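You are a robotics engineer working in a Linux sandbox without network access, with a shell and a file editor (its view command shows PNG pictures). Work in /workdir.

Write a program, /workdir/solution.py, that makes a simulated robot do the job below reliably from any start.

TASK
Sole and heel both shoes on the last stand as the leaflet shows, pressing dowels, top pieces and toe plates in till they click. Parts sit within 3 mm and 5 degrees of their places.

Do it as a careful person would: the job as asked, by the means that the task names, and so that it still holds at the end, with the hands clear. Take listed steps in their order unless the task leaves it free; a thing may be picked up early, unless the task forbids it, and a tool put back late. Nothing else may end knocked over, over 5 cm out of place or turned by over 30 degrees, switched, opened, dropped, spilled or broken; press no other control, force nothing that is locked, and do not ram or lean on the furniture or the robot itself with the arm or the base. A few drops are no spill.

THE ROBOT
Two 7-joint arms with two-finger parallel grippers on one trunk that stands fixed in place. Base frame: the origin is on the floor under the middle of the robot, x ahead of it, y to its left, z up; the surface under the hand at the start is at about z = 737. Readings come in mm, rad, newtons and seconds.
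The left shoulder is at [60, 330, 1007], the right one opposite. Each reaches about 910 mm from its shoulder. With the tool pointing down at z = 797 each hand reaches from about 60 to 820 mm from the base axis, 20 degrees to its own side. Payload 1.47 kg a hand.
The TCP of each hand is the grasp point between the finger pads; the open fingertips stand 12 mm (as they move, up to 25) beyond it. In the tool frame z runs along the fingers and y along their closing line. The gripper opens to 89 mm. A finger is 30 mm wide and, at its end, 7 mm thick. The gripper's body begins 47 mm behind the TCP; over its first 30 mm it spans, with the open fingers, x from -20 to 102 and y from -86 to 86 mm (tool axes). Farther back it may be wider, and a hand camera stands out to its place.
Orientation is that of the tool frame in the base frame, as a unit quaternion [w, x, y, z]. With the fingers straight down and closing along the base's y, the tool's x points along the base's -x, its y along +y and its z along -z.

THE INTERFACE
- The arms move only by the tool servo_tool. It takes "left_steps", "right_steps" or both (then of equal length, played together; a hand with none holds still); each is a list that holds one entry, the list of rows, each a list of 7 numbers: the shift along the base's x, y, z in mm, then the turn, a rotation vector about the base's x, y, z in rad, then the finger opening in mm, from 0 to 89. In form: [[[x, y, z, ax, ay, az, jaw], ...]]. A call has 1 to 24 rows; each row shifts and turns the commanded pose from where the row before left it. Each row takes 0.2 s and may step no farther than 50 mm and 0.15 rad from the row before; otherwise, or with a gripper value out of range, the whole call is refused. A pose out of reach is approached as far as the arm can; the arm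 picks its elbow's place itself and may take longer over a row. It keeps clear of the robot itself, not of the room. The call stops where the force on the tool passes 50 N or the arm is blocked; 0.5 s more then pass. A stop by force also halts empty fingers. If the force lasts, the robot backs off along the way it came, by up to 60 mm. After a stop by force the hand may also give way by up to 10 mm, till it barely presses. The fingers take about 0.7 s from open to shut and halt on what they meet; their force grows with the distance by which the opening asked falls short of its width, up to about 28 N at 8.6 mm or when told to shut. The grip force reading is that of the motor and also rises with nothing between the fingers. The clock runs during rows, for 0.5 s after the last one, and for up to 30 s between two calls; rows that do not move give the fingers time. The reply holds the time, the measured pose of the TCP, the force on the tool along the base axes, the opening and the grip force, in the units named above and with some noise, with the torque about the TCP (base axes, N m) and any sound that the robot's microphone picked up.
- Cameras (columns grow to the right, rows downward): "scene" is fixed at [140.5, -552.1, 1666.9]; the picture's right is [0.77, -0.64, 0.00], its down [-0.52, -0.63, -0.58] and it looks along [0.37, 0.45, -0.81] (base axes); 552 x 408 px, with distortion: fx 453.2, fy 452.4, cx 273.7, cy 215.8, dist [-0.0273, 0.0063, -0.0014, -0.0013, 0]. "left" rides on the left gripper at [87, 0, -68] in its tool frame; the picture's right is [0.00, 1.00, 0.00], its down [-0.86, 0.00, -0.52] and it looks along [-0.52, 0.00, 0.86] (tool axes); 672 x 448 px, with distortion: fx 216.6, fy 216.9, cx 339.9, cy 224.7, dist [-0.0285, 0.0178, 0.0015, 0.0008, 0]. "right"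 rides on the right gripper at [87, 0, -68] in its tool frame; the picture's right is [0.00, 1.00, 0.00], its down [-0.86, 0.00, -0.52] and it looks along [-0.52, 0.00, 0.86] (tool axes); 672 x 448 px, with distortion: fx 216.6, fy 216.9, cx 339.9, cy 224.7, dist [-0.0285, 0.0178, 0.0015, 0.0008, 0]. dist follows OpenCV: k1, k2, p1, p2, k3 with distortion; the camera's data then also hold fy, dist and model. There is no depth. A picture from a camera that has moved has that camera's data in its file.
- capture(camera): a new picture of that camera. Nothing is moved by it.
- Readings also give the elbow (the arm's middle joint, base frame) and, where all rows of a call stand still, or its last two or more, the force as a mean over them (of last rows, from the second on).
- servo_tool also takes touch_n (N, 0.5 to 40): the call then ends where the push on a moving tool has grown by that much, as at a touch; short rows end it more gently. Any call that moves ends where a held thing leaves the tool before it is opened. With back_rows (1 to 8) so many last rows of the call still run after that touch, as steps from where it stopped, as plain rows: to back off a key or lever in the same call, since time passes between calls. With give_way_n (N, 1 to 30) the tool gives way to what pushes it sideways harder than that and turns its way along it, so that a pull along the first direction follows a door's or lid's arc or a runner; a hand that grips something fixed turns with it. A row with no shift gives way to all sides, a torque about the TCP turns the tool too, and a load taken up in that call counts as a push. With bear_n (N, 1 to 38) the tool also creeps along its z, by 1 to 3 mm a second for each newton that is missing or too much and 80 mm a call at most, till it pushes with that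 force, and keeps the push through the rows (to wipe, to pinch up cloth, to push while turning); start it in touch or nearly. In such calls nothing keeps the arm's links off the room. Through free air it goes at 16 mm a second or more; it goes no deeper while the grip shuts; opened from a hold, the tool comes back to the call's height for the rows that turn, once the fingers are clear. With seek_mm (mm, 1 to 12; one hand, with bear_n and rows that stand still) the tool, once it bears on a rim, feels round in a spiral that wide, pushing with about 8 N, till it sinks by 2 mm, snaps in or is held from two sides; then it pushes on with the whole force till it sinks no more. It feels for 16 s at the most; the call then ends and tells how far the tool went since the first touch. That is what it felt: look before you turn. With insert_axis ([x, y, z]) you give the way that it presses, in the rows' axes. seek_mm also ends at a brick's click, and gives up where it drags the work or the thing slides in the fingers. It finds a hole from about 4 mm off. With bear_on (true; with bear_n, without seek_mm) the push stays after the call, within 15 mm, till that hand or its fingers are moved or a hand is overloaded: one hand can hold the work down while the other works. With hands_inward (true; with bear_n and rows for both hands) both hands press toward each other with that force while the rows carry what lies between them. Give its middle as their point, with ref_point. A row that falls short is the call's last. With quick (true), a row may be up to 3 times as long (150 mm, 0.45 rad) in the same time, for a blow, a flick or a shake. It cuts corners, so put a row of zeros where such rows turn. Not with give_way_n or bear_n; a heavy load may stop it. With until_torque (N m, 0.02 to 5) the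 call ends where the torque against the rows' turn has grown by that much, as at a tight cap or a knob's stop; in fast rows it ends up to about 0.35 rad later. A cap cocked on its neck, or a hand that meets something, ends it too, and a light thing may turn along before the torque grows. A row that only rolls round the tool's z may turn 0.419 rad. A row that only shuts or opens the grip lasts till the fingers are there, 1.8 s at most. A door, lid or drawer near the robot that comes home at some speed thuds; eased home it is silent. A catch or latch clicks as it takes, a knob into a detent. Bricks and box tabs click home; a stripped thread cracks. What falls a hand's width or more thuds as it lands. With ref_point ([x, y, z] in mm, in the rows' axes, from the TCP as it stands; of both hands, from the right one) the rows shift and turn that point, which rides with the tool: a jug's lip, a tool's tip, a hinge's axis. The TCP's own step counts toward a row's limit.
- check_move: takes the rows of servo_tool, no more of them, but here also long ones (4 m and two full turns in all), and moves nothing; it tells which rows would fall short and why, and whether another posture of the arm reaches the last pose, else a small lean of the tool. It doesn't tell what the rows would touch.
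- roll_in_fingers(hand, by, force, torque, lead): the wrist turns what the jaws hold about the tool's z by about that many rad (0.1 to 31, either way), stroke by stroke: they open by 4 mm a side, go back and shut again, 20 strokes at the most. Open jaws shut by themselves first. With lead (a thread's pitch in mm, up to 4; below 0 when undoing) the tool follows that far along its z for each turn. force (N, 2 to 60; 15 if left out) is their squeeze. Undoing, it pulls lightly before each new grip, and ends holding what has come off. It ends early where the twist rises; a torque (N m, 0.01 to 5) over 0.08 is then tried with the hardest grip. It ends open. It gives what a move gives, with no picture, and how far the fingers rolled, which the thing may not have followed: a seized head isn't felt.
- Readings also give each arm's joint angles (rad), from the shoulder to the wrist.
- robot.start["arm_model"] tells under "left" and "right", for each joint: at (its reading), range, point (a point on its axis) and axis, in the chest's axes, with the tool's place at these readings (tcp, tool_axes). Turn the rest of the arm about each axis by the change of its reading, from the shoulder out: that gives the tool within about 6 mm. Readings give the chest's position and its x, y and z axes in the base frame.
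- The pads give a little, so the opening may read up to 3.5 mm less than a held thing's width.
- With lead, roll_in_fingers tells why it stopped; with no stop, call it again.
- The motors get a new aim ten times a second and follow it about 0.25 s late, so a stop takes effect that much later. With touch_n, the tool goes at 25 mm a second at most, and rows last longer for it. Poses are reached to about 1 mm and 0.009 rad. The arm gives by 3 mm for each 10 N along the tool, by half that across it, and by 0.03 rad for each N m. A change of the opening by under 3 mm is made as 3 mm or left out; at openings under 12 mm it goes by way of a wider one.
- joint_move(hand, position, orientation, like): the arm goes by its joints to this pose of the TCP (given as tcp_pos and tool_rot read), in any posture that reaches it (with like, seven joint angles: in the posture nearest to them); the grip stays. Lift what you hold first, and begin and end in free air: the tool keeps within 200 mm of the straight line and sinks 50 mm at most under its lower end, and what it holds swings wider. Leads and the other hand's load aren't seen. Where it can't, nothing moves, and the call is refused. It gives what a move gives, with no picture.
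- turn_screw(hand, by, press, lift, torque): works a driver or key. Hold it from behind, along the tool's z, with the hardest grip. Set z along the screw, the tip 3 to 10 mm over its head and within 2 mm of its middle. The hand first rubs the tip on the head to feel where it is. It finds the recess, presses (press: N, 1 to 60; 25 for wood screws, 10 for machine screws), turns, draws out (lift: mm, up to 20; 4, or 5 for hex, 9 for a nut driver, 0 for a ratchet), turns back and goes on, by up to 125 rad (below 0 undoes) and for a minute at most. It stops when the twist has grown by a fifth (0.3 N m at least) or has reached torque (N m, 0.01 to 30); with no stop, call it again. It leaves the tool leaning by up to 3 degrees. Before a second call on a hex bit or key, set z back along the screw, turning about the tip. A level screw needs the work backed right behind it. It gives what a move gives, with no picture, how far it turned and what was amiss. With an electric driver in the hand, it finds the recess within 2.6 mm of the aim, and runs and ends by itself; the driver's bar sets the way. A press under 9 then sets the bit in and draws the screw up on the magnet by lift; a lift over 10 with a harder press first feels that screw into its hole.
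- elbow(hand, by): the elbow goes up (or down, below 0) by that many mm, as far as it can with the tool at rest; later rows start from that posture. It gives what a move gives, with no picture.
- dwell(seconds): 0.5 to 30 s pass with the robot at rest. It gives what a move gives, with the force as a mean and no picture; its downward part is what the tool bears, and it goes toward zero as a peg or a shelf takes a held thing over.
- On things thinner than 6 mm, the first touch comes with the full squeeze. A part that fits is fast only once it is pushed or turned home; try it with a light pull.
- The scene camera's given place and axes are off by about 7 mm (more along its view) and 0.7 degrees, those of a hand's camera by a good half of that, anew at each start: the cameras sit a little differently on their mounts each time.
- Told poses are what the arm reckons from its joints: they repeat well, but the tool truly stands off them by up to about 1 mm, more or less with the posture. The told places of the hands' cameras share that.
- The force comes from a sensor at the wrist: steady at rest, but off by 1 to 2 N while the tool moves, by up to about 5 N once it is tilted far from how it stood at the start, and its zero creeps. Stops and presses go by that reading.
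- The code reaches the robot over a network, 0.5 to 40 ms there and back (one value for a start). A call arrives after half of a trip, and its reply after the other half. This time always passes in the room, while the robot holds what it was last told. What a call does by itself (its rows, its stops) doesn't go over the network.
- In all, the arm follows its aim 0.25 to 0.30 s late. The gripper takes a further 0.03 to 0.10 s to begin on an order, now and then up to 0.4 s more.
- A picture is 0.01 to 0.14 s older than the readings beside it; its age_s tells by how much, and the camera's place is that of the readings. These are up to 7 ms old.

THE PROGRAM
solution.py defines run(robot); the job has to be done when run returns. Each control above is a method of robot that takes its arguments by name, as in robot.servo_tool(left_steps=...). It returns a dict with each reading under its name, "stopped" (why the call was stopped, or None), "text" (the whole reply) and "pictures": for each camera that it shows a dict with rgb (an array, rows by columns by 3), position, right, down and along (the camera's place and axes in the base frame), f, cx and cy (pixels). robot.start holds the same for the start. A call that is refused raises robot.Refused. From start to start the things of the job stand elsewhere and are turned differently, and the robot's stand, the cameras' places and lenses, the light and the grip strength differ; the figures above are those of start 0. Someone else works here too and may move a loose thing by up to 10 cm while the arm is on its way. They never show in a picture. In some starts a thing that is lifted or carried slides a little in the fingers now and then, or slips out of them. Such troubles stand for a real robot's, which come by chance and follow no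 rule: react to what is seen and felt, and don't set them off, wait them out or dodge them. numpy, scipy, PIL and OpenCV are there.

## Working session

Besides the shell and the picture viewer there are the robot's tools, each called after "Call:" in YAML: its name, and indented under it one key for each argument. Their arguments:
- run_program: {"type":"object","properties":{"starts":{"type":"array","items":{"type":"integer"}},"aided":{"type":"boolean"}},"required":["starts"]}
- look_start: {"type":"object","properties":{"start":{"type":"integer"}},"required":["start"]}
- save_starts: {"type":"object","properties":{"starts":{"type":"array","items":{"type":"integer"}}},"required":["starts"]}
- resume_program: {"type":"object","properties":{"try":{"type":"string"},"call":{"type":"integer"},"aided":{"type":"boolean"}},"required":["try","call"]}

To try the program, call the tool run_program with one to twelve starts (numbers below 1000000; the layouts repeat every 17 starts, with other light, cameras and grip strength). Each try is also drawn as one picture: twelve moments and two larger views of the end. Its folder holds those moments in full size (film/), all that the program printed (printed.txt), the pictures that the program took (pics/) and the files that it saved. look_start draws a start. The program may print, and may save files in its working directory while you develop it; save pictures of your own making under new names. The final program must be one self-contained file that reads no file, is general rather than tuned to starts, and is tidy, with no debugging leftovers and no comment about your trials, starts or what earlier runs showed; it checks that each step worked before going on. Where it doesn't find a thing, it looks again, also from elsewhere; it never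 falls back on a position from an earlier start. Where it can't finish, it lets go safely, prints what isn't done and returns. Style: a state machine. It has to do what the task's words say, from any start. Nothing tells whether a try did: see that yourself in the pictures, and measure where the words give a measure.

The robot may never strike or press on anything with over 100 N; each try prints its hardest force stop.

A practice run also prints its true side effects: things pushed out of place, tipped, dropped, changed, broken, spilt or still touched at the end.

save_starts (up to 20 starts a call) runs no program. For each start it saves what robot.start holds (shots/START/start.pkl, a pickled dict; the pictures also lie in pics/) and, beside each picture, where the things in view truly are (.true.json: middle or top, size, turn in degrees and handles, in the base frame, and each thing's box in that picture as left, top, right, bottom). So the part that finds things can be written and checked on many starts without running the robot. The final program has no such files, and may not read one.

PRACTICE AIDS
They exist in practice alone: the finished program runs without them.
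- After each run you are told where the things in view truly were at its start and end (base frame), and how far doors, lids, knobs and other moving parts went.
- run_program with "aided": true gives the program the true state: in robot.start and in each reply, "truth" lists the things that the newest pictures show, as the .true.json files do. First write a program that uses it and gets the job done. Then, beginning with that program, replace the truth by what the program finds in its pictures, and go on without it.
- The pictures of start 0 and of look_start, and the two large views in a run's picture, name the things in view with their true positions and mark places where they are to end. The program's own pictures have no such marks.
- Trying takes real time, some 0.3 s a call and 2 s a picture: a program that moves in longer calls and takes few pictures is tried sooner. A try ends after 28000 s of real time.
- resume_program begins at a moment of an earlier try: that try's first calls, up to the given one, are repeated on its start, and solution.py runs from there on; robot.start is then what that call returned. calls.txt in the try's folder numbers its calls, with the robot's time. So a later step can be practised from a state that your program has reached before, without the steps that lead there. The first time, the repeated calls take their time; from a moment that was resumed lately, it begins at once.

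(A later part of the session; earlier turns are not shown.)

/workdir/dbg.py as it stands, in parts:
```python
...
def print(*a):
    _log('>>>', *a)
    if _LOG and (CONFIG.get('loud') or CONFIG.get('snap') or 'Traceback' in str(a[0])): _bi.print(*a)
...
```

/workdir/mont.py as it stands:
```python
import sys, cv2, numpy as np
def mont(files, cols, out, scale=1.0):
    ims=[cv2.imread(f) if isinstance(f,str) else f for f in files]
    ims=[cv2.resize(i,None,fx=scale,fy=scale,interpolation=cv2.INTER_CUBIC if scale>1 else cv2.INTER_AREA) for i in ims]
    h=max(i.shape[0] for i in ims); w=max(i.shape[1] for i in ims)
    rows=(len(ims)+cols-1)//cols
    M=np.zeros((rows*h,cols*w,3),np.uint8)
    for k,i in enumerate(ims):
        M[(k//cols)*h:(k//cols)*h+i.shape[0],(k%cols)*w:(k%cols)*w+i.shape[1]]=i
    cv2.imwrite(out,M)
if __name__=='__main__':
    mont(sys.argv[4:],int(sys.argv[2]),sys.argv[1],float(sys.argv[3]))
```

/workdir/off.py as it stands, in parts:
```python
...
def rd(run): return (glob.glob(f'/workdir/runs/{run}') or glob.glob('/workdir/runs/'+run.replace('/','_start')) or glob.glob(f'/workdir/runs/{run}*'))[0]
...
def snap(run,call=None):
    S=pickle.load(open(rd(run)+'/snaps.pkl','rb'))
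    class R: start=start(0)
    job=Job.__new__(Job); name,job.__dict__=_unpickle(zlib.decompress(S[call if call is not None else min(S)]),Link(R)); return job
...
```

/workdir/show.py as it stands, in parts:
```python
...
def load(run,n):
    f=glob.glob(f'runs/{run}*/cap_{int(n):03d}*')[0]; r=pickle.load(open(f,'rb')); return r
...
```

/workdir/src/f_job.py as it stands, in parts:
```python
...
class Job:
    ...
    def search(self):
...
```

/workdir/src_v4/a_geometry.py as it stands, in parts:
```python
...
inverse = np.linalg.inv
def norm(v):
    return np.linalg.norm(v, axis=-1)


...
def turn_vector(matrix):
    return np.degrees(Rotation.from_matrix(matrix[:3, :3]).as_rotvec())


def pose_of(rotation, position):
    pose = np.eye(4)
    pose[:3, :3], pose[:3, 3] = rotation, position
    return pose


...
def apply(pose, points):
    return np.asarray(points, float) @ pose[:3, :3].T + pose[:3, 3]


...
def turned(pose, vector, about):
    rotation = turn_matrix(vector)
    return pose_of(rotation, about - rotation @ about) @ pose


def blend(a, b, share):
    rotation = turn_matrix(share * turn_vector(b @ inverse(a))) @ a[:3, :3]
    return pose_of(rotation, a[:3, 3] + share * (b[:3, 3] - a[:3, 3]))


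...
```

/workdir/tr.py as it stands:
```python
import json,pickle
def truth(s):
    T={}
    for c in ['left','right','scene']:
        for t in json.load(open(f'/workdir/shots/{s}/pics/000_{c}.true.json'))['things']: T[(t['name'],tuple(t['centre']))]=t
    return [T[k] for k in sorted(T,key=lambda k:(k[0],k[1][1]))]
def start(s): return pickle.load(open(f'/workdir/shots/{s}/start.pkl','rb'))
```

```bash
cd /workdir && cat dbg.py x9.py off.py
```

```text
# ================= development only =================
import pickle as _pk, time as _time, os as _os, traceback as _tb, builtins as _bi, io as _io, base64 as _b64, zlib as _zl
np.set_printoptions(precision=2, suppress=True, linewidth=220)
_LOG = open('log.txt', 'w') if not globals().get('OFFLINE') else None
def _log(*a):
    if _LOG: _bi.print(*a, file=_LOG); _LOG.flush()
    else: _bi.print(*a)
def print(*a):
    _log('>>>', *a)
    if _LOG and (CONFIG.get('loud') or CONFIG.get('snap') or 'Traceback' in str(a[0])): _bi.print(*a)
_S = dict(calls=0, pics=0, quiet=0, t0=_time.time(), snap=0)
_SHAPES = {f'{k}': v for k, v in list(globals().items()) if isinstance(v, Shape)}
_SHAPES.update({f'SHOE_{k}': v for k, v in SHOES.items()}); _SHAPES.update({f'SOLE_{k}': v for k, v in SOLES.items()}); _SHAPES.update({f'CORK_{k}': v for k, v in CORKS.items()})
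def _ps(p): return f'{p[:3,3]} yaw {yaw_of(p):.1f} tilt {tilt_of(p):.1f}'
def _elb(h):
    a = _S.get('job') and _S['job'].arms[h]
    if not a: return ''
    p = a.posture(a.tool); al = unit(p.wrist - a.shoulder); e = a.reading('elbow') - a.shoulder; e = e - (e @ al) * al; up = unit(UP - al[2] * al)
    return f'E{np.degrees(np.arctan2(e @ np.cross(up, al), e @ up)) * MIRROR[h]:.0f}/{norm(a.reading("elbow") - p.elbow):.0f}/{p.stretch:.0f}'
_call = Link.call
def _call2(self, control, **a):
    r = _call(self, control, **a); _S['calls'] += 1
    if control == 'capture':
        _S['pics'] += 1
        if 'truth' in r: _S['truth'] = r['truth']
        return r
    h = a.get('hand') or ('left' if 'left_steps' in a else 'right')
    rows = a.get(h + '_steps', [[]])[0]
    ex = {k: v for k, v in r.items() if not (k.startswith('left_') or k.startswith('right_') or 'joints allow' in k or k in ('stopped', 'text', 'clock', 'chest position', 'chest axes', 'pictures', 'truth'))}
    _log(f'   #{_S["calls"]} t{r["clock"]:.0f} {h[0]} {control if control!="servo_tool" else len(rows)}', np.sum(rows, 0)[:3] if rows else '', f'j{rows[-1][6]:.0f}' if rows else '',
         {k: v for k, v in a.items() if 'steps' not in k and k != 'insert_axis'} or '', '->', r[h + '_tcp_pos'], 'F', r[h + '_contact_force'], 'o', r[h + '_opening'], 'g', r[h + '_grip_force'],
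         'q567', np.degrees(r[h + '_joint angles']).round(), _elb(h), (r['stopped'] or '')[:70], ex or '')
    return r
Link.call = _call2
_view = Arm.view
def _view2(self, picture, obstacles=None):
    v = _view(self, picture, obstacles); v.n = _S['pics']
    if _LOG:
        p = {k: x for k, x in picture.items() if k != 'rgb'}; p['png'] = cv2.imencode('.png', np.ascontiguousarray(picture['rgb'][:, :, ::-1]))[1]
        _pk.dump(dict(picture=p, fix=self.fix, grey=self.grey, tool=self.tool, opening=self.opening, obstacles=obstacles and obstacles.__dict__, truth=_S.get('truth')), open(f'view_{v.n:03d}.pkl', 'wb'))
        _log(f'   view {v.n} {self.side}')
    return v
Arm.view = _view2
_fit = fit
_FITS = []
def fit(shape, views, guess, slack, *a, **k):
    s = _fit(shape, views, guess, slack, *a, **k)
    if not _S['quiet']:
        _log(f'  fit {shape.name} v{[v.n for v in views]} q{s.quality:.2f} s{s.seen:.2f} {_ps(s.pose)} d', shape.centre(s.pose) - shape.centre(guess), turn_vector(s.pose @ inverse(guess)))
        _FITS.append(([k for k, v in _SHAPES.items() if v is shape][0], [v.n for v in views], s.pose))
    return s
_locate = Bench.locate
def _locate2(self, shape, views, *a, **k):
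    _S['quiet'] += 1; t = _time.time()
    try: r = _locate(self, shape, views, *a, **k)
    finally: _S['quiet'] -= 1
    _log(f'  locate {shape.name} v{[v.n for v in views]} {_time.time()-t:.1f}s', *[_ps(p.pose) for p in r])
    for p in r: _FITS.append(([k for k, v in _SHAPES.items() if v is shape][0], [v.n for v in views], p.pose))
    return r
Bench.locate = _locate2
_cal = calibrate
def calibrate(*a):
    f, s = _cal(*a); _log('  calibrate', len(a[0]), f[:3, 3], turn_vector(f), _ps(s), a[3]); return f, s
class _P(_pk.Pickler):
    def persistent_id(s, o):
        if isinstance(o, Shape): return ('shape', [k for k, v in _SHAPES.items() if v is o][0])
        if isinstance(o, Link): return ('link', '')
        if isinstance(o, View): return ('none', '')
        if isinstance(o, type) and globals().get(o.__name__) is o: return ('class', o.__name__)
class _OldHold:
    def __new__(c, *a): return object.__new__(c)
def _unpickle(data, link):
    class U(_pk.Unpickler):
        def persistent_load(s, p): return dict(shape=_SHAPES.get(p[1]), link=link, none=None)[p[0]] if p[0] != 'class' else _OldHold if p[1] == 'Hold' and CONFIG.get('old') else globals()[p[1]]
    return U(_io.BytesIO(data)).load()
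def _wrap(name):
    f = getattr(Job, name)
    def g(self):
        _S['job'] = self
        _log(f'== {name} [{20-len(self.steps)}]', self.steps and f'{self.step.shape.name} {self.step.side}', f'call {_S["calls"]} real {_time.time()-_S["t0"]:.0f}')
        if _LOG and name in ('find', 'plan', 'align', 'insert', 'press', 'inspect', 'recover', 'search', 'grasp', 'finish'):
            b = _io.BytesIO(); _P(b).dump((name, self.__dict__)); _SNAPS.setdefault(_S['calls'], _zl.compress(b.getvalue()))
        if name == 'find' and (20 - len(self.steps) >= CONFIG.get('stop', 99) or _S['calls'] > CONFIG.get('cap', 850)): return None
        if name == 'find' and 20 - len(self.steps) in CONFIG.get('skip', ()):
            self.steps.pop(0); return self.find if self.steps else self.finish
        if name in CONFIG.get('hook', {}): return globals()[CONFIG['hook'][name]](self, f)
        if name == 'approach':
            h = self.hold; _log(f'  plan {h.arm.side} cost {h.cost:.0f} w{h.grip.width} {tuple(h.manner)} pick {_ps(h.pick@h.tool)} put {_ps(h.put@h.tool)}')
            if h.cost > 90 or self.errand != 'insert': print('HOLD', h.arm.side[0], round(h.cost), round(h.grip.width), tuple(map(int, h.manner)), 'via ' + self.errand if self.errand != 'insert' else '')
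        return f(self)
    g.__name__ = name
    setattr(Job, name, g)
_SNAPS = {}
_names = list(Job.__dict__)
for _n in _names[_names.index('find_stand'):]:
    if not _n.startswith('_'): _wrap(_n)
_run = run
def run(robot):
    try:
        if CONFIG.get('snap'):
            link = Link(robot); job = Job.__new__(Job)
            name, job.__dict__ = _unpickle(_zl.decompress(_b64.b64decode(CONFIG['snap'])), link)
            _S['calls'] = CONFIG['call']
            if not hasattr(job, 'failures'):
                job.failures, job.visited, job.place, job.presses, job.hold = [], [], None, 0, None
                for a in job.arms.values(): a.load = 0
                job.bench.leads = [Lead(*l, 180) for l in job.bench.leads]
            if not hasattr(job, 'unsurveyed'): job.unsurveyed = []
            if not hasattr(job, 'wary'): job.wary = False
            job.run(getattr(job, CONFIG.get('state', name)))
        else: _run(robot)
    except Exception:
        print(_tb.format_exc())
    finally:
        _pk.dump(_FITS, open('fits.pkl', 'wb')); _pk.dump(_SNAPS, open('snaps.pkl', 'wb'))
        print(f'calls {_S["calls"]} pics {_S["pics"]} real {_time.time()-_S["t0"]:.0f}')

# induced drops: open the fingers somewhere along the carry
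_rng = np.random.default_rng(CONFIG.get('seed', 0))
_dropped = set()
def drop(self, f):
    k = 20 - len(self.steps)
    if not _dropped: globals()['_rng'] = np.random.default_rng(int(abs(self.bench.stand[0, 3]) * 1000) + CONFIG.get('seed', 0))
    if k in _dropped or k not in CONFIG['drops'] or self.errand != 'insert': return f(self)
    _dropped.add(k)
    arm = self.arm
    over = shifted(self.shoe @ self.place, (self.step.entry + 16) * self.normal)
    poses, _ = route(arm, arm.within_reach(over @ inverse(self.held)), self.bench.obstacles(self.part), apply(self.held, self.part.shape.cloud[::3]))
    path = [arm.tool]
    for a, b in zip(path + poses, poses):
        n = int(max(norm(b[:3, 3] - a[:3, 3]) / 32, norm(turn_vector(b @ inverse(a))) / 7.5)) + 1
        path += [blend(a, b, (i + 1) / n) for i in range(n)]
    i = int(_rng.integers(1, len(path))); arm.aim = arm.tool
    if i > 12: arm.move(path[1:i - 10], 33)
    leg = [arm.aim] + path[max(1, i - 10) if i > 12 else 1:i + 3]; first = len(leg) - len(path[i:i + 3])
    leg += leg[-1:] * 2
    rows = [np.r_[b[:3, 3] - a[:3, 3], np.radians(turn_vector(b @ inverse(a))), arm.jaw if j + 2 < first else self.hold.grip.width + 6].tolist() for j, (a, b) in enumerate(zip(leg, leg[1:]))]
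    arm.link.call('servo_tool', **{arm.side + '_steps': [rows]}); arm.aim = arm.tool; arm.jaw = self.hold.grip.width + 6
    print('DROP', apply(inverse(self.bench.stand), self.part.shape.centre(path[i] @ self.held)).round())
    raise Setback('dropped')
def skip_on(self, f):
    print('GIVE UP')
    if self.step.shape in (SHANK, DOWEL, TOP_PIECE, TOE_PLATE) or self.step.shape in CORKS.values():
        if self.holding():
            self.arm.aim = self.arm.tool; self.arm.move([shifted(self.arm.tool, 40 * UP)]); self.travel(self.rest_pose(self.arm)); self.let_go()
        self.held = None; self.steps.pop(0); self.hold, self.failures, self.visited = None, [], []
        return self.find if self.steps else self.finish
    return f(self)
import glob,time,sys,pickle,zlib
OFFLINE=True; CONFIG={}
for f in sorted(glob.glob('/workdir/src/*.py')): exec(compile(open(f).read(),f,'exec'))
exec(compile(open('/workdir/dbg.py').read(),'dbg.py','exec'))
from tr import *
from mont import mont
SH=_SHAPES; ps=_ps; ST=_S; rawfit=_fit
def rd(run): return (glob.glob(f'/workdir/runs/{run}') or glob.glob('/workdir/runs/'+run.replace('/','_start')) or glob.glob(f'/workdir/runs/{run}*'))[0]
def view(run,n):
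    d=pickle.load(open(f'{rd(run)}/view_{int(n):03d}.pkl','rb')); p=d['picture']; p['rgb']=cv2.imdecode(p['png'],1)[:,:,::-1]
    o=None
    if d['obstacles']: o=Obstacles.__new__(Obstacles); o.__dict__=d['obstacles']
    v=View(p,d['fix'],d['grey'],d['tool'],d['opening'],o); v.n=int(n); v.truth=d.get('truth'); return v
def snap(run,call=None):
    S=pickle.load(open(rd(run)+'/snaps.pkl','rb'))
    class R: start=start(0)
    job=Job.__new__(Job); name,job.__dict__=_unpickle(zlib.decompress(S[call if call is not None else min(S)]),Link(R)); return job
def draw(im,v,shape,pose,c=(0,255,0),sc=1,o=(0,0)):
    P=apply(pose,shape.contour(v,pose)[0])
    for p,s in zip(v.project(P),v.shows(P)): cv2.circle(im,tuple(((p+.5-o)*sc-.5).round().astype(int)),0 if sc<2 else 1,c if s else (0,0,255),-1)
def image(v,sc=1): return cv2.resize(np.ascontiguousarray(v.rgb[:,:,::-1].astype(np.uint8)),None,fx=sc,fy=sc,interpolation=cv2.INTER_CUBIC if sc>1 else cv2.INTER_AREA)
if __name__=='__main__':
    # off.py cols scale run:n ...   (suffix - for no overlay)
    cols,sc=int(sys.argv[1]),float(sys.argv[2]); ims=[]
    for a in sys.argv[3:]:
        if ':' in a: run,a=a.split(':')
        v=view(run,a.rstrip('-')); im=image(v,sc)
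        if not a.endswith('-'):
            for k,ns,pose in pickle.load(open(rd(run)+'/fits.pkl','rb')):
                if v.n in ns: draw(im,v,SH[k],pose,(0,255,0),sc)
        cv2.putText(im,f'{run}:{a}',(5,20),0,0.6,(0,255,255),2); ims.append(im)
    mont(ims,cols,'/workdir/v/a.png')
```

```bash
cd /workdir && ls runs | tail -20; grep -n "blocked" runs/036*/log.txt | cut -c1-330; cat lg.py sm.py dv.py cz.py tr.py
```

```text
033_start0
034_start17
034_start18
034_start22
034_start23
034_start24
034_start25
034_start27
034_start28
034_start30
034_start31
035_start2
036_start1
036_start12
036_start15
036_start16
036_start2
036_start3
036_start4
036_start9
runs/036_start12/log.txt:1166:   #668 t1514 l 8 [-95.94  65.84  65.47] j89 {'touch_n': 10} -> [417.7, 400.0, 991.6] F [0.0, -0.1, -0.5] o 88.8 g 0.0 q567 [ 36. -31. -38. 135. -23.  69.  22.] E-23/106/359 stopped in row 4 (left hand): the arm was blocked (forearm on somethin {'the left forearm leant on something, up to 65 N': '',
runs/036_start12/log.txt:1168:>>> Setback: stopped in row 4 (left hand): the arm was blocked (forearm on something outside); the commanded pose is now the measured one
runs/036_start16/log.txt:363:   #194 t505 l 9 [-64.4   80.58  87.93] j89  -> [374.4, 432.0, 1023.0] F [0.7, 0.7, 0.2] o 88.8 g 0.1 q567 [ 32. -40. -38. 134. -24.  80.   8.] E-32/145/364 stopped in row 9 (left hand): the arm was blocked (forearm on somethin {'the left forearm leant on something, up to 16 N': '', 'stops so far': 1
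runs/036_start16/log.txt:365:>>> Setback: stopped in row 9 (left hand): the arm was blocked (forearm on something outside); the commanded pose is now the measured one
runs/036_start16/log.txt:483:   #269 t642 l 9 [-64.27  81.33  88.2 ] j89  -> [380.6, 427.1, 1016.6] F [0.5, 0.3, 0.3] o 88.8 g 0.1 q567 [ 34. -39. -39. 134. -25.  78.  12.] E-31/143/363 stopped in row 9 (left hand): the arm was blocked (forearm on somethin {'the left forearm leant on something, up to 27 N': '', 'stops so far': 2
runs/036_start16/log.txt:485:>>> Setback: stopped in row 9 (left hand): the arm was blocked (forearm on something outside); the commanded pose is now the measured one
runs/036_start16/log.txt:571:   #322 t761 l 9 [-64.67  81.38  87.71] j89  -> [372.8, 428.5, 1019.5] F [0.2, 0.2, -0.2] o 88.8 g 0.1 q567 [ 31. -38. -36. 134. -23.  80.   7.] E-29/134/363 stopped in row 9 (left hand): the arm was blocked (forearm on somethin {'the left forearm leant on something, up to 57 N': '', 'hardest press o
runs/036_start16/log.txt:573:>>> Setback: stopped in row 9 (left hand): the arm was blocked (forearm on something outside); the commanded pose is now the measured one
runs/036_start2/log.txt:1136:   #641 t1548 l 13 [ 5.5  19.87  0.28] j89  -> [470.8, 246.1, 865.6] F [0.0, 0.2, -0.1] o 88.8 g 0.1 q567 [-88.  31.  97. 140. -33.  44. -50.] E-33/157/336 stopped in row 13 (left hand): the arm was blocked (forearm on somethi {'the left forearm leant on something, up to 100 N': '', 'hardest press of
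runs/036_start2/log.txt:1138:>>> Setback: stopped in row 13 (left hand): the arm was blocked (forearm on something outside); the commanded pose is now the measured one
runs/036_start2/log.txt:1193:   #676 t1614 l 9 [-73.74  24.02  84.  ] j89  -> [432.1, 419.8, 961.7] F [-0.1, 0.3, -0.5] o 88.8 g 0.1 q567 [-127.   34.  125.  135.  -36.   69.   61.] E-33/152/356 stopped in row 9 (left hand): the arm was blocked (forearm on somethin {'the left forearm leant on something, up to 17 N': '', 'hardest
runs/036_start2/log.txt:1195:>>> Setback: stopped in row 9 (left hand): the arm was blocked (forearm on something outside); the commanded pose is now the measured one
runs/036_start2/log.txt:1236:   #706 t1676 l 11 [  56.53  -24.66 -141.02] j89  -> [419.3, 419.2, 908.3] F [0.0, 0.6, 0.0] o 88.8 g 0.1 q567 [-140.   33.  123.  147.  -25.   50.  -52.] E-29/143/306 stopped in row 11 (left hand): the arm was blocked; the commanded pose {'the left forearm leant on something, up to 43 N': '', 'harde
runs/036_start2/log.txt:1238:>>> Setback: stopped in row 11 (left hand): the arm was blocked; the commanded pose is now the measured one
runs/036_start2/log.txt:1292:   #746 t1761 l 10 [ 14.39 168.33  78.19] j89  -> [352.9, 240.5, 940.4] F [0.2, -0.1, -0.4] o 88.8 g 0.0 q567 [-117.   39.  145.  149.  -32.   69.   85.] E-25/125/288 stopped in row 8 (left hand): the arm was blocked (forearm on somethin {'the left forearm leant on something, up to 97 N': '', 'hardes
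runs/036_start2/log.txt:1294:>>> Setback: stopped in row 8 (left hand): the arm was blocked (forearm on something outside); the commanded pose is now the measured one
#!/usr/bin/env python3
# lg.py run/start 'from regex' 'to regex' [width] : compact slice of a log
import sys,re,glob
d=(glob.glob('/workdir/runs/'+sys.argv[1].replace('/','_start')) or glob.glob(f'/workdir/runs/{sys.argv[1]}*'))[0]
on=False; w=int(sys.argv[4]) if len(sys.argv)>4 else 190
for l in open(d+'/log.txt'):
    if on and re.search(sys.argv[3],l): break
    if not on and re.search(sys.argv[2],l): on=True
    if not on: continue
    if not (len(sys.argv)>5 and 'q' in sys.argv[5]): l=re.sub(r' q567 \[[^]]*\]','',l)
    l=re.sub(r"'stops so far': '[^']*',? ?",'',l)
    l=re.sub(r"'stopped in row[^']*': (\"[^\"]*\"|'[^']*'),? ?",'',l)
    l=re.sub(r'stopped in row (\d+) \(\w+ hand\): the force on the tool changed by as m\w*',r'TOUCH\1',l)
    l=re.sub(r'stopped in row (\d+) \(\w+ hand\):',r'STOP\1',l)
    l=re.sub(r"\{'touch_n': (\d+)\}",r'T\1',l); l=l.replace('{}','').replace('np.float64','')
    l=re.sub(r'Grip\(at=.*?width=([\d.]+).*?\)',r'w\1',l)
    l=re.sub(r'\s+',' ',l).replace('[ ','[').replace(' ]',']').replace(', ',' ').strip()
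    if l.startswith('view'): continue
    print(l[:w])
#!/usr/bin/env python3
# sm.py run[/start] [-a]: one line per step; without -a only the steps with something to note
import sys,re,glob
pat=sys.argv[1].replace('/','_start'); ALL='-a' in sys.argv
for d in sorted(glob.glob('/workdir/runs/'+pat) or glob.glob('/workdir/runs/'+pat+'_*'),key=lambda d:int(d.split('start')[-1])):
    steps={}; cur=None; last=''
    for l in open(d+'/log.txt'):
        m=re.match(r'== (\w+) \[(\d+)\] (.*) call (\d+)',l)
        if m:
            cur=steps.setdefault(int(m[2]),[m[3].replace(' right',' R').replace(' left',' L')+' #'+m[4]+':'])
            if m[1] in('search','give_up','put_down','set_aside'): cur.append(m[1].upper()[:6])
        elif l.startswith('>>> calls'): last=l[4:].strip()
        elif l.startswith('>>>') and cur is not None:
            t=re.sub(r'\s+',' ',l[4:].strip()).replace('[ ','[').replace(' ]',']'); t=re.sub(r'^short [a-z ]+','sh ',t); t=re.sub(r'(\d\.\d)\d(?=[ \]])',r'\1',t) if not t.startswith('seen') else t[:10]+re.sub(r'(\d\.\d)\d',r'\1',t[10:])
            t=re.sub(r'stopped in row \d+ \(\w+ hand\): ','',t)
            cur.append(t[:70])
        elif re.match(r'\w+Error',l): cur.append(l.strip())
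        elif 'thud' in l: cur.append('THUD')
    n=int(d.split('start')[-1]); print('#',d.split('/')[-1],f'L{n%17}',last,'steps',max(steps))
    for k,v in steps.items():
        t=' | '.join(v); t=re.sub(r'(SEARCH \| ){2,}',lambda m:f'SEARCHx{m[0].count("S")} | ',t)
        if ALL or re.search(r'SEARCHx|Setback|NOT|GIVE|Error|THUD|seek [^89]|rubbed|slid \[[^\]]*[2-9]\.|HOLD . (1[3-9]|[2-9]\d)\d|via|tight|pressed 0',t): print(' ',k,t[:int(sys.argv[-1]) if sys.argv[-1].isdigit() and len(sys.argv)>2 else 420])
#!/usr/bin/env python3
# dv.py run/start step : views and locates after the drop in this step
import sys,re,glob
d=glob.glob('/workdir/runs/'+sys.argv[1].replace('/','_start'))[0]; k=sys.argv[2]; n=int(sys.argv[3]) if len(sys.argv)>3 else 8; on=False; out=[]
for l in open(d+'/log.txt'):
    m=re.match(r'== (\w+) \[(\d+)\].*call (\d+)',l)
    if m: on=m[2]==k; call=m[3]
    elif on and re.search(r'locate|DROP|Setback|  fit |plan ',l) and 'dropped' not in l:
        l=re.sub(r'\s+',' ',l).replace('[ ','[').replace(' ]',']'); l=re.sub(r'(\d)\.\d+(?=[ \]])',r'\1',re.sub(r'q0\.(\d\d)',r'q\1',l)); l=re.sub(r' d \[.*| \d\.\ds| put .*','',l)
        out.append(f'#{call}'+l[:120])
print('\n'.join(out[:n]))
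# cz.py cols half scale run:n@x,y,z ... crop round a 3D point; suffix - for no overlay
from off import *
cols,half,sc=int(sys.argv[1]),int(sys.argv[2]),float(sys.argv[3]); ims=[]
for a in sys.argv[4:]:
    if '@' in a: a,p=a.split('@'); P=np.array(eval(p),float)
    if ':' in a: run,a=a.split(':')
    v=view(run,a.rstrip('-')); c=v.project(P).round().astype(int); o=c-half
    full=cv2.copyMakeBorder(np.ascontiguousarray(v.rgb[:,:,::-1].astype(np.uint8)),300,300,300,300,0)
    im=cv2.resize(full[o[1]+300:o[1]+300+2*half,o[0]+300:o[0]+300+2*half],None,fx=sc,fy=sc,interpolation=cv2.INTER_CUBIC)
    if not a.endswith('-'):
        last={}
        for k,ns,pose in pickle.load(open(rd(run)+'/fits.pkl','rb')):
            if v.n in ns: last[k,tuple((pose[:3,3]/20).round())]=pose
        for (k,_),pose in last.items(): draw(im,v,SH[k],pose,(0,255,0),sc,o)
    cv2.putText(im,f'{run}:{a}',(5,20),0,0.6,(0,255,255),2); ims.append(im)
mont(ims,cols,'/workdir/v/a.png')
import json,pickle
def truth(s):
    T={}
    for c in ['left','right','scene']:
        for t in json.load(open(f'/workdir/shots/{s}/pics/000_{c}.true.json'))['things']: T[(t['name'],tuple(t['centre']))]=t
    return [T[k] for k in sorted(T,key=lambda k:(k[0],k[1][1]))]
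def start(s): return pickle.load(open(f'/workdir/shots/{s}/start.pkl','rb'))
```

```bash
cd /workdir && cat > fk.py <<'EOF'
from off import *
import re
def fk(st,side,q):
    m=st['arm_model'][side]; T=np.eye(4); pts=[]
    for at,p,a,qq in zip(m['at'],m['point'],m['axis'],q):
        pts.append(apply(T,p)+st['chest position'])
        T=T@turned(np.eye(4),np.array(a)*(qq-np.degrees(at)),np.array(p,float))
    return np.array(pts),apply(T,m['tcp'])+st['chest position']
if __name__=='__main__':
  for run in ('036/2','036/12','036/16'):
    st=start(int(run.split('/')[1])); job=snap(run,max(pickle.load(open(rd(run)+'/snaps.pkl','rb')))); S=job.bench.stand
    print(run,ps(S),'leaflet',job.bench.leaflet is not None and ps(job.bench.leaflet))
    for l in open(rd(run)+'/log.txt'):
        if 'blocked' in l and 'q567' in l:
            q=np.array(re.search(r'q567 \[([^]]*)\]',l)[1].split(),float); P,t=fk(st,'left',q)
            print(l[:8],'elbow',P[3].round(),'j5',P[4].round(),'j6',P[5].round(),'j7',P[6].round(),'tcp',t.round(),'| stand: elbow',apply(inverse(S),P[3]).round(),'wrist',apply(inverse(S),P[5]).round())
EOF
python3 fk.py; python3 -c "
from tr import *
s=start(0); 
for k,v in s['arm_model']['left'].items(): print(k,v)
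for t in truth(16): 
    if not any(w in t['name'] for w in ('dowel','lift','shank','cork','sole','plate','piece')): print(t['name'],t['centre'],t.get('size'),t.get('yaw',t.get('turn')))
"
```

```text
>>> 036/2 [397.99 -46.47 866.74] yaw 1.6 tilt 0.0 leaflet [ 697.75 -299.8   748.  ] yaw 1.8 tilt 60.2
>>>    #641  elbow [ 117.  473. 1261.] j5 [ 390.  325. 1097.] j6 [ 390.  325. 1097.] j7 [ 459.  269. 1011.] tcp [467. 245. 864.] | stand: elbow [-266.  528.  395.] wrist [  2. 372. 230.]
>>>    #676  elbow [  11.  467. 1267.] j5 [ 353.  417. 1207.] j6 [ 353.  417. 1207.] j7 [ 429.  404. 1110.] tcp [433. 420. 961.] | stand: elbow [-373.  524.  400.] wrist [-32. 464. 340.]
>>>    #706  elbow [ -15.  451. 1268.] j5 [ 310.  453. 1137.] j6 [ 310.  453. 1137.] j7 [ 397.  438. 1051.] tcp [414. 420. 903.] | stand: elbow [-399.  509.  402.] wrist [-74. 501. 271.]
>>>    #746  elbow [  18.  478. 1262.] j5 [ 285.  261. 1190.] j6 [ 285.  261. 1190.] j7 [ 343.  218. 1090.] tcp [354. 238. 942.] | stand: elbow [-365.  535.  395.] wrist [-104.  311.  323.]
>>> 036/12 [ 381.18 -112.54  863.04] yaw -3.8 tilt 0.0 leaflet [ 627.   -429.74  744.45] yaw -9.8 tilt 60.0
>>>    #668  elbow [ -14.  424. 1280.] j5 [ 334.  397. 1240.] j6 [ 334.  397. 1240.] j7 [ 413.  389. 1146.] tcp [421. 396. 996.] | stand: elbow [-430.  509.  416.] wrist [-81. 506. 376.]
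>>> 036/16 [346.17 -81.36 864.95] yaw -0.8 tilt 0.0 leaflet [ 624.44 -407.24  746.21] yaw -1.5 tilt 60.1
>>>    #194  elbow [ -56.  440. 1258.] j5 [ 295.  439. 1270.] j6 [ 295.  439. 1270.] j7 [ 372.  433. 1174.] tcp [ 372.  433. 1024.] | stand: elbow [-409.  516.  393.] wrist [-58. 520. 406.]
>>>    #269  elbow [ -48.  443. 1260.] j5 [ 303.  434. 1266.] j6 [ 303.  434. 1266.] j7 [ 381.  427. 1170.] tcp [ 384.  430. 1020.] | stand: elbow [-401.  519.  395.] wrist [-50. 515. 401.]
>>>    #322  elbow [ -50.  432. 1264.] j5 [ 301.  427. 1270.] j6 [ 301.  427. 1270.] j7 [ 375.  422. 1172.] tcp [ 373.  426. 1022.] | stand: elbow [-403.  508.  399.] wrist [-52. 508. 405.]
at [0.85573, -0.25656, -0.17925, 1.90189, -0.04538, 1.49208, -2.45673]
range [[-3.05433, 3.05433], [-2.02458, 2.05949], [-3.05433, 3.05433], [-0.05236, 3.15905], [-3.05433, 3.05433], [-1.65806, 3.10669], [-3.05433, 3.05433]]
point [[60.0, 330.0, 0.0], [60.0, 330.0, 0.0], [11.3, 386.1, 283.4], [51.1, 354.5, 296.5], [322.3, 137.2, 346.8], [322.3, 137.2, 346.8], [381.1, 89.1, 249.9]]
axis [[0.0, 0.0, -1.0], [0.755, 0.6557, 0.0], [0.1663, -0.1915, -0.9673], [0.6298, 0.7755, -0.0453], [-0.7716, 0.6312, 0.0784], [0.6332, 0.774, 0.0], [-0.0002, 0.0001, 1.0]]
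slides [False, False, False, False, False, False, False]
tcp [381.2, 89.1, 100.1]
tool_axes [[-1.0, 0.0008, -0.0002], [0.0008, 1.0, -0.0001], [0.0002, -0.0001, -1.0]]
```

```bash
cd /workdir && ./lg.py 036/16 '#186 ' '#200 ' 220 q; ./lg.py 036/2 '#634 ' '#644 ' 220 q;  grep -ho "^   #[0-9]* t[0-9]* l .* E-\?[0-9]*/" runs/034*/log.txt | sed 's/.* E//; s/\///' | python3 -c "
import sys,numpy as np
a=np.array([int(l) for l in sys.stdin]); print(len(a),np.percentile(a,[0,0.5,1,5,25,50,75,95,99,100]))"
```

```text
#186 t487 r 9 [12.09 -125.49 114.22] j89 -> [360.1 -341.8 941.3] F [0.3 0.0 -0.1] o 88.8 g 0.0 q567 [-12. -34. 6. 152. 10. 61. -56.] E3/17/280
#187 t489 r 8 [9.41 -97.61 88.83] j89 -> [369.2 -438.8 1030.7] F [0.2 0.0 0.1] o 88.8 g 0.0 q567 [-28. -30. 6. 134. 4. 75. -23.] E4/19/369
#188 t493 l 15 [141.77 -121.24 -198.97] j89 -> [512.2 318.4 832.6] F [0.2 0.3 0.2] o 88.8 g 0.0 q567 [6. 8. -9. 131. 19. 41. -108.] E2/7/381
#190 t496 l 16 [1.55 -32.59 -0.09] j89 -> [513.9 287.1 832.7] F [0.3 0.3 0.3] o 88.8 g 0.1 q567 [21. 9. -15. 130. 3. 41. 7.] E3/13/387
#191 t500 l 15 [1.36 -28.51 -0.08] j89 -> [514.9 258.8 832.6] F [0.2 0.6 -0.2] o 88.8 g 0.0 q567 [35. 13. -23. 126. -7. 46. 107.] E5/24/407
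locate shank v[57 58] 0.5s
== find [0] shank right call 192 real 692
== search [0] shank right call 192 real 692
#193 t503 l 10 [-80.5 100.72 109.92] j89 -> [433.4 359.6 942.4] F [0.1 0.7 0.0] o 88.8 g 0.0 q567 [32. -20. -32. 138. -17. 61. 49.] E-12/55/350
#194 t505 l 9 [-64.4 80.58 87.93] j89 -> [374.4 432.0 1023.0] F [0.7 0.7 0.2] o 88.8 g 0.1 q567 [32. -40. -38. 134. -24. 80. 8.] E-32/145/364 STOP9 the arm was blocked (forearm on somethin {'the left forearm leant on som
#195 t507 l elbow {'hand': 'left' 'by': 33.578417044214575} -> [374.6 432.6 1022.5] F [0.2 0.3 0.1] o 88.8 g 0.1 q567 [-10. -30. -7. 135. -4. 74. -11.] E-5/21/364 {'the left forearm leant on something up to 9 N': '' 'sto
>>> Setback: STOP9 the arm was blocked (forearm on something outside); the commanded pose is now the measured one
== recover [0] shank right call 195 real 696
== find [0] shank right call 195 real 696
== search [0] shank right call 195 real 696
#196 t508 l 2 [-4.6 7.5 7.95] j89 T10 -> [369.7 440.8 1030.8] F [0.5 0.3 0.3] o 88.8 g 0.0 q567 [-9. -30. -8. 134. -4. 76. -16.] E-6/26/371 {'stops so far': 1}
#197 t511 r 10 [-2.44 123.23 -44.88] j89 -> [367.3 -315.8 985.5] F [0.4 -0.3 0.2] o 88.8 g 0.1 q567 [-8. -36. 5. 146. 10. 68. -59.] E4/17/312 {'stops so far': 1}
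#198 t513 r 9 [-1.95 98.58 -35.9] j89 -> [365.6 -217.8 948.9] F [0.7 -0.2 0.0] o 88.8 g 0.0 q567 [8. -34. 6. 152. 17. 56. -88.] E3/17/282 {'stops so far': 1}
#634 t1533 l 7 [66.52 -67.11 16.41] j89 -> [625.0 62.1 936.6] F [0.1 0.1 -0.1] o 88.8 g 0.1 q567 [-128. -48. 125. 69. 50. 90. 5.] E42/94/592
#635 t1534 l elbow {'hand': 'left' 'by': 36.88337407367476} -> [624.8 62.3 936.5] F [0.5 0.5 -0.1] o 88.8 g 0.0 q567 [-141. -39. 151. 70. 31. 81. 13.] E20/47/592
locate dowel v[158 159] 0.9s
== find [7] dowel left call 636 real 1713
== search [7] dowel left call 636 real 1713
#637 t1539 l 13 [-168.13 141.1 -71.93] j89 -> [456.7 203.7 864.0] F [-0.4 0.2 0.0] o 88.8 g 0.1 q567 [-99. 7. 121. 141. -27. 41. 104.] E-7/33/334
#639 t1542 l 14 [6.42 23.18 0.33] j89 -> [464.4 227.2 864.3] F [0.1 0.8 -0.2] o 88.8 g 0.0 q567 [-87. 23. 101. 141. -33. 42. 18.] E-24/115/330
#640 t1544 l elbow {'hand': 'left' 'by': 27.28482272885185} -> [464.3 226.9 864.3] F [0.0 0.4 -0.2] o 88.8 g 0.1 q567 [-94. 15. 108. 142. -21. 39. 9.] E-15/71/330
#641 t1548 l 13 [5.5 19.87 0.28] j89 -> [470.8 246.1 865.6] F [0.0 0.2 -0.1] o 88.8 g 0.1 q567 [-88. 31. 97. 140. -33. 44. -50.] E-33/157/336 STOP13 the arm was blocked (forearm on somethi {'the left forearm leant on som
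#642 t1549 l elbow {'hand': 'left' 'by': 47.02469866725278} -> [471.0 246.0 865.7] F [-0.3 0.5 0.1] o 88.8 g 0.1 q567 [-96. 15. 105. 141. -10. 38. -67.] E-16/76/337 {'hardest press of base trunk or arm so far': '99 N' }
>>> Setback: STOP13 the arm was blocked (forearm on something outside); the commanded pose is now the measured one
== recover [7] dowel left call 642 real 1722
== find [7] dowel left call 642 real 1722
== search [7] dowel left call 642 real 1722
#643 t1554 l 10 [-29.49 43.28 71.82] j89 T10 -> [440.9 289.9 937.7] F [0.0 0.6 0.2] o 88.8 g 0.1 q567 [-135. 39. 129. 156. -8. 32. -21.] E-31/154/275 {'hardest press of base trunk or arm so far': '99 N' }
2396 [-180.    -17.    -15.05   -9.     -1.      0.      4.     14.     23.05
  113.  ]
```

View /workdir/shots/16/pics/000_scene.png

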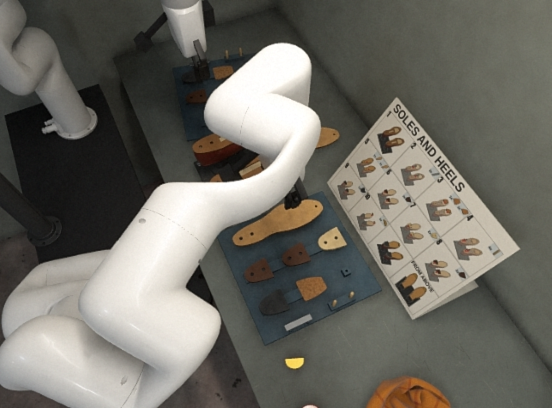

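```bash
cd /workdir && cat > t49.py <<'EOF'
from fk import *
for d in sorted(glob.glob('runs/03[0-6]_*')):
    n=int(d.split('start')[1]); run=d[5:8]+'/'+str(n); st=start(n if n<34 else n%17)
    try: S=snap(run,max(pickle.load(open(rd(run)+'/snaps.pkl','rb')))).bench.stand
    except Exception as e: continue
    ys=[]; j3={'l':[],'r':[]}
    for l in open(d+'/log.txt'):
        m=re.match(r' +#(\d+) t\d+ (\w) .*q567 \[([^]]*)\]',l)
        if m:
            q=np.array(m[3].split(),float); j3[m[2]].append((abs(q[2]),int(m[1])))
            if m[2]=='l': ys.append((apply(inverse(S),fk(st,'left',q)[0][3])[1],int(m[1])))
    if ys: print(run,'shoulder',apply(inverse(S),[60,330,1007])[1].round(),'max elbow y',[(int(a),b) for a,b in sorted(ys)[-3:]],{k:(max(v),sum(a>70 for a,_ in v),next((c for a,c in v if a>70),0)) for k,v in j3.items() if v})
EOF
python3 t49.py 2>&1 | sed 's/np.float64//g'
```

```text
>>> 033/0 shoulder 265.0 max elbow y [(278, 23), (299, 21), (305, 25)] {'l': (((18.0), 21), np.int64(0), 0), 'r': (((26.0), 3), np.int64(0), 0)}
>>> 034/17 shoulder 266.0 max elbow y [(322, 24), (335, 538), (335, 539)] {'l': (((48.0), 438), np.int64(0), 0), 'r': (((33.0), 577), np.int64(0), 0)}
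>>> 034/18 shoulder 263.0 max elbow y [(339, 498), (343, 7), (344, 458)] {'l': (((45.0), 447), np.int64(0), 0), 'r': (((41.0), 3), np.int64(0), 0)}
>>> 034/22 shoulder 348.0 max elbow y [(379, 24), (395, 26), (400, 113)] {'l': (((34.0), 13), np.int64(0), 0), 'r': (((34.0), 518), np.int64(0), 0)}
>>> 034/23 shoulder 269.0 max elbow y [(336, 565), (348, 450), (376, 566)] {'l': (((64.0), 13), np.int64(0), 0), 'r': (((27.0), 577), np.int64(0), 0)}
>>> 034/24 shoulder 336.0 max elbow y [(394, 389), (395, 419), (398, 411)] {'l': (((40.0), 412), np.int64(0), 0), 'r': (((41.0), 3), np.int64(0), 0)}
>>> 034/25 shoulder 303.0 max elbow y [(339, 28), (352, 552), (408, 27)] {'l': (((59.0), 14), np.int64(0), 0), 'r': (((50.0), 563), np.int64(0), 0)}
>>> 034/27 shoulder 289.0 max elbow y [(332, 119), (342, 24), (427, 531)] {'l': (((59.0), 511), np.int64(0), 0), 'r': (((23.0), 318), np.int64(0), 0)}
>>> 034/28 shoulder 342.0 max elbow y [(367, 222), (367, 223), (371, 22)] {'l': (((34.0), 238), np.int64(0), 0), 'r': (((60.0), 32), np.int64(0), 0)}
>>> 034/30 shoulder 317.0 max elbow y [(366, 21), (368, 442), (397, 25)] {'l': (((35.0), 418), np.int64(0), 0), 'r': (((33.0), 134), np.int64(0), 0)}
>>> 034/31 shoulder 235.0 max elbow y [(279, 25), (288, 435), (309, 461)] {'l': (((52.0), 436), np.int64(0), 0), 'r': (((39.0), 3), np.int64(0), 0)}
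>>> 035/2 shoulder 386.0 max elbow y [(411, 24), (444, 21), (460, 23)] {'l': (((28.0), 23), np.int64(0), 0), 'r': (((39.0), 3), np.int64(0), 0)}
>>> 036/1 shoulder 262.0 max elbow y [(442, 762), (446, 474), (451, 561)] {'l': (((87.0), 549), np.int64(8), 246), 'r': (((61.0), 185), np.int64(0), 0)}
>>> 036/12 shoulder 420.0 max elbow y [(491, 667), (495, 801), (509, 668)] {'l': (((49.0), 727), np.int64(0), 0), 'r': (((175.0), 333), np.int64(186), 132)}
>>> 036/15 shoulder 232.0 max elbow y [(307, 434), (309, 433), (311, 500)] {'l': (((61.0), 180), np.int64(0), 0), 'r': (((77.0), 584), np.int64(2), 584)}
>>> 036/16 shoulder 407.0 max elbow y [(508, 322), (516, 194), (518, 269)] {'l': (((52.0), 450), np.int64(0), 0), 'r': (((63.0), 208), np.int64(0), 0)}
>>> 036/2 shoulder 386.0 max elbow y [(529, 643), (534, 738), (535, 746)] {'l': (((175.0), 853), np.int64(113), 605), 'r': (((52.0), 768), np.int64(0), 0)}
>>> 036/3 shoulder 355.0 max elbow y [(520, 832), (522, 368), (527, 592)] {'l': (((41.0), 728), np.int64(0), 0), 'r': (((56.0), 761), np.int64(0), 0)}
>>> 036/4 shoulder 367.0 max elbow y [(438, 475), (456, 355), (501, 473)] {'l': (((63.0), 470), np.int64(0), 0), 'r': (((56.0), 421), np.int64(0), 0)}
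>>> 036/9 shoulder 245.0 max elbow y [(337, 843), (338, 645), (338, 646)] {'l': (((68.0), 11), np.int64(0), 0), 'r': (((46.0), 814), np.int64(0), 0)}
```

```bash
cd /workdir && head -c 900 runs/036_start16/calls.txt; cat > t50.py <<'EOF'
from fk import *
def chain(m,q):
    T=np.eye(4); P=[];A=[]
    for at,p,a,qq in zip(m['at'],m['point'],m['axis'],q):
        P.append(apply(T,p)); A.append(T[:3,:3]@a)
        T=T@turned(np.eye(4),np.array(a)*(qq-np.degrees(at)),np.array(p,float))
    return np.array(P),np.array(A),T@pose_of(Rotation.from_matrix(np.array(m['tool_axes']).T).as_matrix(),m['tcp'])
def follow(m,q,goal,W,n=12):
    a=chain(m,q)[2]
    for s in list(np.linspace(0,1,n+1)[1:])+[1]:
        g=blend(a,goal,s); P,A,T=chain(m,q)
        J=np.c_[np.cross(A,T[:3,3]-P)/1000,A].T
        e=np.r_[(g-T)[:3,3]/1000,np.radians(turn_vector(g@inverse(T)))]
        q=q+np.degrees(W*(np.linalg.pinv(J*W)@e))
    return q
cases=[]
for d in sorted(glob.glob('runs/036_*')):
    n=int(d.split('start')[1]); m=start(n)['arm_model']['left']; prev=None
    for l in open(d+'/log.txt'):
        r=re.match(r' +#(\d+) t\d+ l (\w+) .*q567 \[([^]]*)\]',l)
        if r:
            q=np.array(r[3].split(),float)
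            if prev is not None and r[2].isdigit() and abs(q-prev)[[0,2]].max()>15 and abs(q[6]-prev[6])<150: cases.append((n,r[1],m,prev,q))
            prev=q
print(len(cases)); err=[]
for n,c,m,a,b in cases[::4]:
    p=follow(m,a,chain(m,b)[2],np.ones(7)); e=chain(m,p)[0][3]-chain(m,b)[0][3]; err.append(norm(e))
    if len(err)<14 or norm(e)>40: print(n,c,a,b,p.round(),e.round())
print(np.percentile(err,[50,75,90,99]))
EOF
python3 t50.py
```

```text
1 0.0 s capture
2 0.2 s capture
3 3.3 s servo_tool
4 4.9 s elbow
5 7.7 s servo_tool
6 10.4 s servo_tool
7 12.9 s servo_tool
8 12.9 s capture
9 15.6 s servo_tool
10 17.9 s servo_tool
11 18.0 s capture
12 20.6 s servo_tool
13 23.0 s servo_tool
14 23.0 s capture
15 25.4 s servo_tool
16 27.6 s servo_tool
17 27.6 s capture
18 29.8 s servo_tool
19 32.4 s servo_tool
20 34.1 s servo_tool
21 37.6 s servo_tool
22 37.6 s capture
23 40.0 s servo_tool
24 40.0 s capture
25 48.8 s servo_tool
26 50.0 s elbow
27 52.8 s servo_tool
28 55.3 s servo_tool
29 55.3 s capture
30 58.0 s servo_tool
31 60.4 s servo_tool
32 60.4 s capture
33 63.0 s servo_tool
34 64.3 s elbow
35 66.9 s servo_tool
36 66.9 s capture
37 69.5 s servo_tool
38 71.9 s servo_tool
39 71.9 s capture
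40 73.5 s servo_tool
41 76.3 s servo_tool
42 78.0 s servo_tool
43 81.5 s servo_tool
44 81.5 s capture
45 84.7 s servo_tool
46 84.7 s capture
47 99>>> 433
>>> 1 11 [ 19. -25.   7. 148.  18.  35. -31.] [  2. -26.  32. 140.   6.  51.  34.] [  1. -26.  33. 140.   7.  51.  34.] [-1. -2. -0.]
>>> 1 24 [ -6. -31.  -5. 147.   8.  57. -76.] [-23. -37.  14. 151.  11.  54. -10.] [-23. -37.  14. 151.  11.  54. -10.] [ 0. -0. -0.]
>>> 1 80 [ 12. -23.  14. 145.   3.  50.  25.] [ 14.  -4.  30. 133.  -9.  44.  53.] [ 14.  -4.  30. 133.  -9.  44.  53.] [-0. -0. -0.]
>>> 1 172 [ 38. -11.  16. 128.   3.  62. -36.] [ 21. -36.  -2. 143.  -1.  73. -25.] [ 20. -36.  -1. 143.  -0.  73. -26.] [-1. -4.  0.]
>>> 1 193 [ 22. -29.   6. 148.   3.  48.   2.] [  9. -32.  25. 148.   6.  49.  62.] [  9. -32.  25. 148.   6.  49.  62.] [-0. -0. -0.]
>>> 1 233 [ 23. -28. -31. 151. -18.  50. -45.] [  35.   -7.  -61.  145.  -10.   39. -104.] [  34.   -7.  -60.  145.  -10.   39. -104.] [ 0. -1.  0.]
>>> 1 364 [ 11. -14. -20. 132.  -5.  61.  -2.] [ 32. -20.  -9. 138.  -3.  62. -22.] [ 30. -20.  -7. 138.  -2.  62. -23.] [-2. -4.  0.]
>>> 1 407 [-12.  -8. -16. 145.  11.  30. -72.] [-21. -30.   1. 133.   0.  76. -20.] [-20. -30.   0. 133.  -1.  76. -20.] [-1.  3.  0.]
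>>> 1 454 [ 10.  23.  -3.  91.  24.  81. -42.] [ 29.  10. -10. 108.   3.  60.  49.] [ 29.  10.  -9. 108.   3.  60.  49.] [0. 0. 0.]
>>> 1 475 [ 56. -56.  -4. 166. -26.  61. -84.] [ 26. -58. -11. 158. -16.  69. -44.] [ 26. -58. -11. 158. -16.  69. -44.] [ 0.  0. -0.]
>>> 1 538 [ 11.  23.   3.  96.  16.  71. -77.] [  -6.   48.    8.   77.   30.   89. -123.] [  -8.   48.   10.   77.   29.   88. -122.] [-0.  5. -0.]
>>> 1 558 [  7. -10.  67. 132. -20.  61. -88.] [  35.  -32.   44.  156.  -16.   45. -140.] [  35.  -32.   44.  156.  -16.   45. -140.] [0. 0. 0.]
>>> 1 584 [-12.  -7. -16. 145.  13.  30. -72.] [-21. -30.   2. 133.   0.  76. -20.] [-19. -30.   1. 133.  -1.  76. -19.] [-1.  4.  0.]
>>> 2 631 [-157.  -65.  147.   46.   53.  109.  -85.] [-96. -21. 105. 122.  66.  54. -15.] [-107.  -13.  119.  123.   58.   47.  -11.] [ 7. 40. 12.]
>>> [ 1.04  2.99  4.37 38.67]
```

```bash
cd /workdir && python3 - <<'EOF'
import glob,re
seen=set()
for d in sorted(glob.glob('runs/0*_start*')):
    if d[5:8] in('035','036'): continue
    try: L=open(d+'/log.txt').read().splitlines()
    except: continue
    cur=''
    for i,l in enumerate(L):
        m=re.match(r'== (\w+) \[(\d+)\] (.*) call',l)
        if m: cur=m.groups()
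        if 'Setback' in l and re.search('left the|leaves|slip|lost|no longer',l):
            k=(d.split('start')[1],cur[1])
            if k not in seen: print(d[5:],cur,l[12:110], re.search(r'-> (\[[^]]*\])',L[i-1]+L[i-2]+L[i-3])[1])
            seen.add(k)
EOF
```

```text
010_start1 ('carry', '7', 'dowel left')  stopped in row 12 (left hand): the held thing left the tool; the commanded pose is now the measur [473.6, 409.0, 931.4]
013_start3 ('carry', '2', 'cork filler left')  stopped in row 24 (left hand): the held thing left the tool; the commanded pose is now the measur [555.3, 92.8, 923.9]
023_start25 ('carry', '8', 'sole left')  stopped in row 1 (left hand): the held thing left the tool; the commanded pose is now the measure [772.5, 315.0, 807.1]
028_start10 ('carry', '0', 'shank right')  stopped in row 5 (right hand): the held thing left the tool; the commanded pose is now the measur [584.8, -346.6, 914.1]
028_start10 ('carry', '11', 'dark lift left')  stopped in row 7 (left hand): the held thing left the tool; the commanded pose is now the measure [532.5, 336.3, 936.4]
028_start11 ('carry', '4', 'dowel right')  stopped in row 20 (right hand): the held thing left the tool; the commanded pose is now the measu [350.0, -138.0, 911.7]
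028_start12 ('carry', '13', 'pale lift right')  stopped in row 11 (right hand): the held thing left the tool; the commanded pose is now the measu [482.3, -345.1, 925.9]
028_start16 ('carry', '0', 'shank right')  stopped in row 6 (right hand): the held thing left the tool; the commanded pose is now the measur [377.8, -492.4, 912.9]
028_start8 ('carry', '16', 'top piece left')  stopped in row 7 (right hand): the held thing left the tool; the commanded pose is now the measur [529.4, -299.6, 930.4]
034_start17 ('carry', '16', 'top piece left')  stopped in row 12 (left hand): the held thing left the tool; the commanded pose is now the measur [435.7, 265.1, 926.1]
034_start22 ('carry', '11', 'dark lift left')  stopped in row 11 (left hand): the held thing left the tool; the commanded pose is now the measur [545.0, 182.3, 928.5]
034_start28 ('carry', '5', 'dowel right')  stopped in row 11 (right hand): the held thing left the tool; the commanded pose is now the measu [367.0, -88.7, 927.2]
034_start31 ('carry', '10', 'dark lift right')  stopped in row 10 (right hand): the held thing left the tool; the commanded pose is now the measu [548.4, -174.5, 918.7]
```

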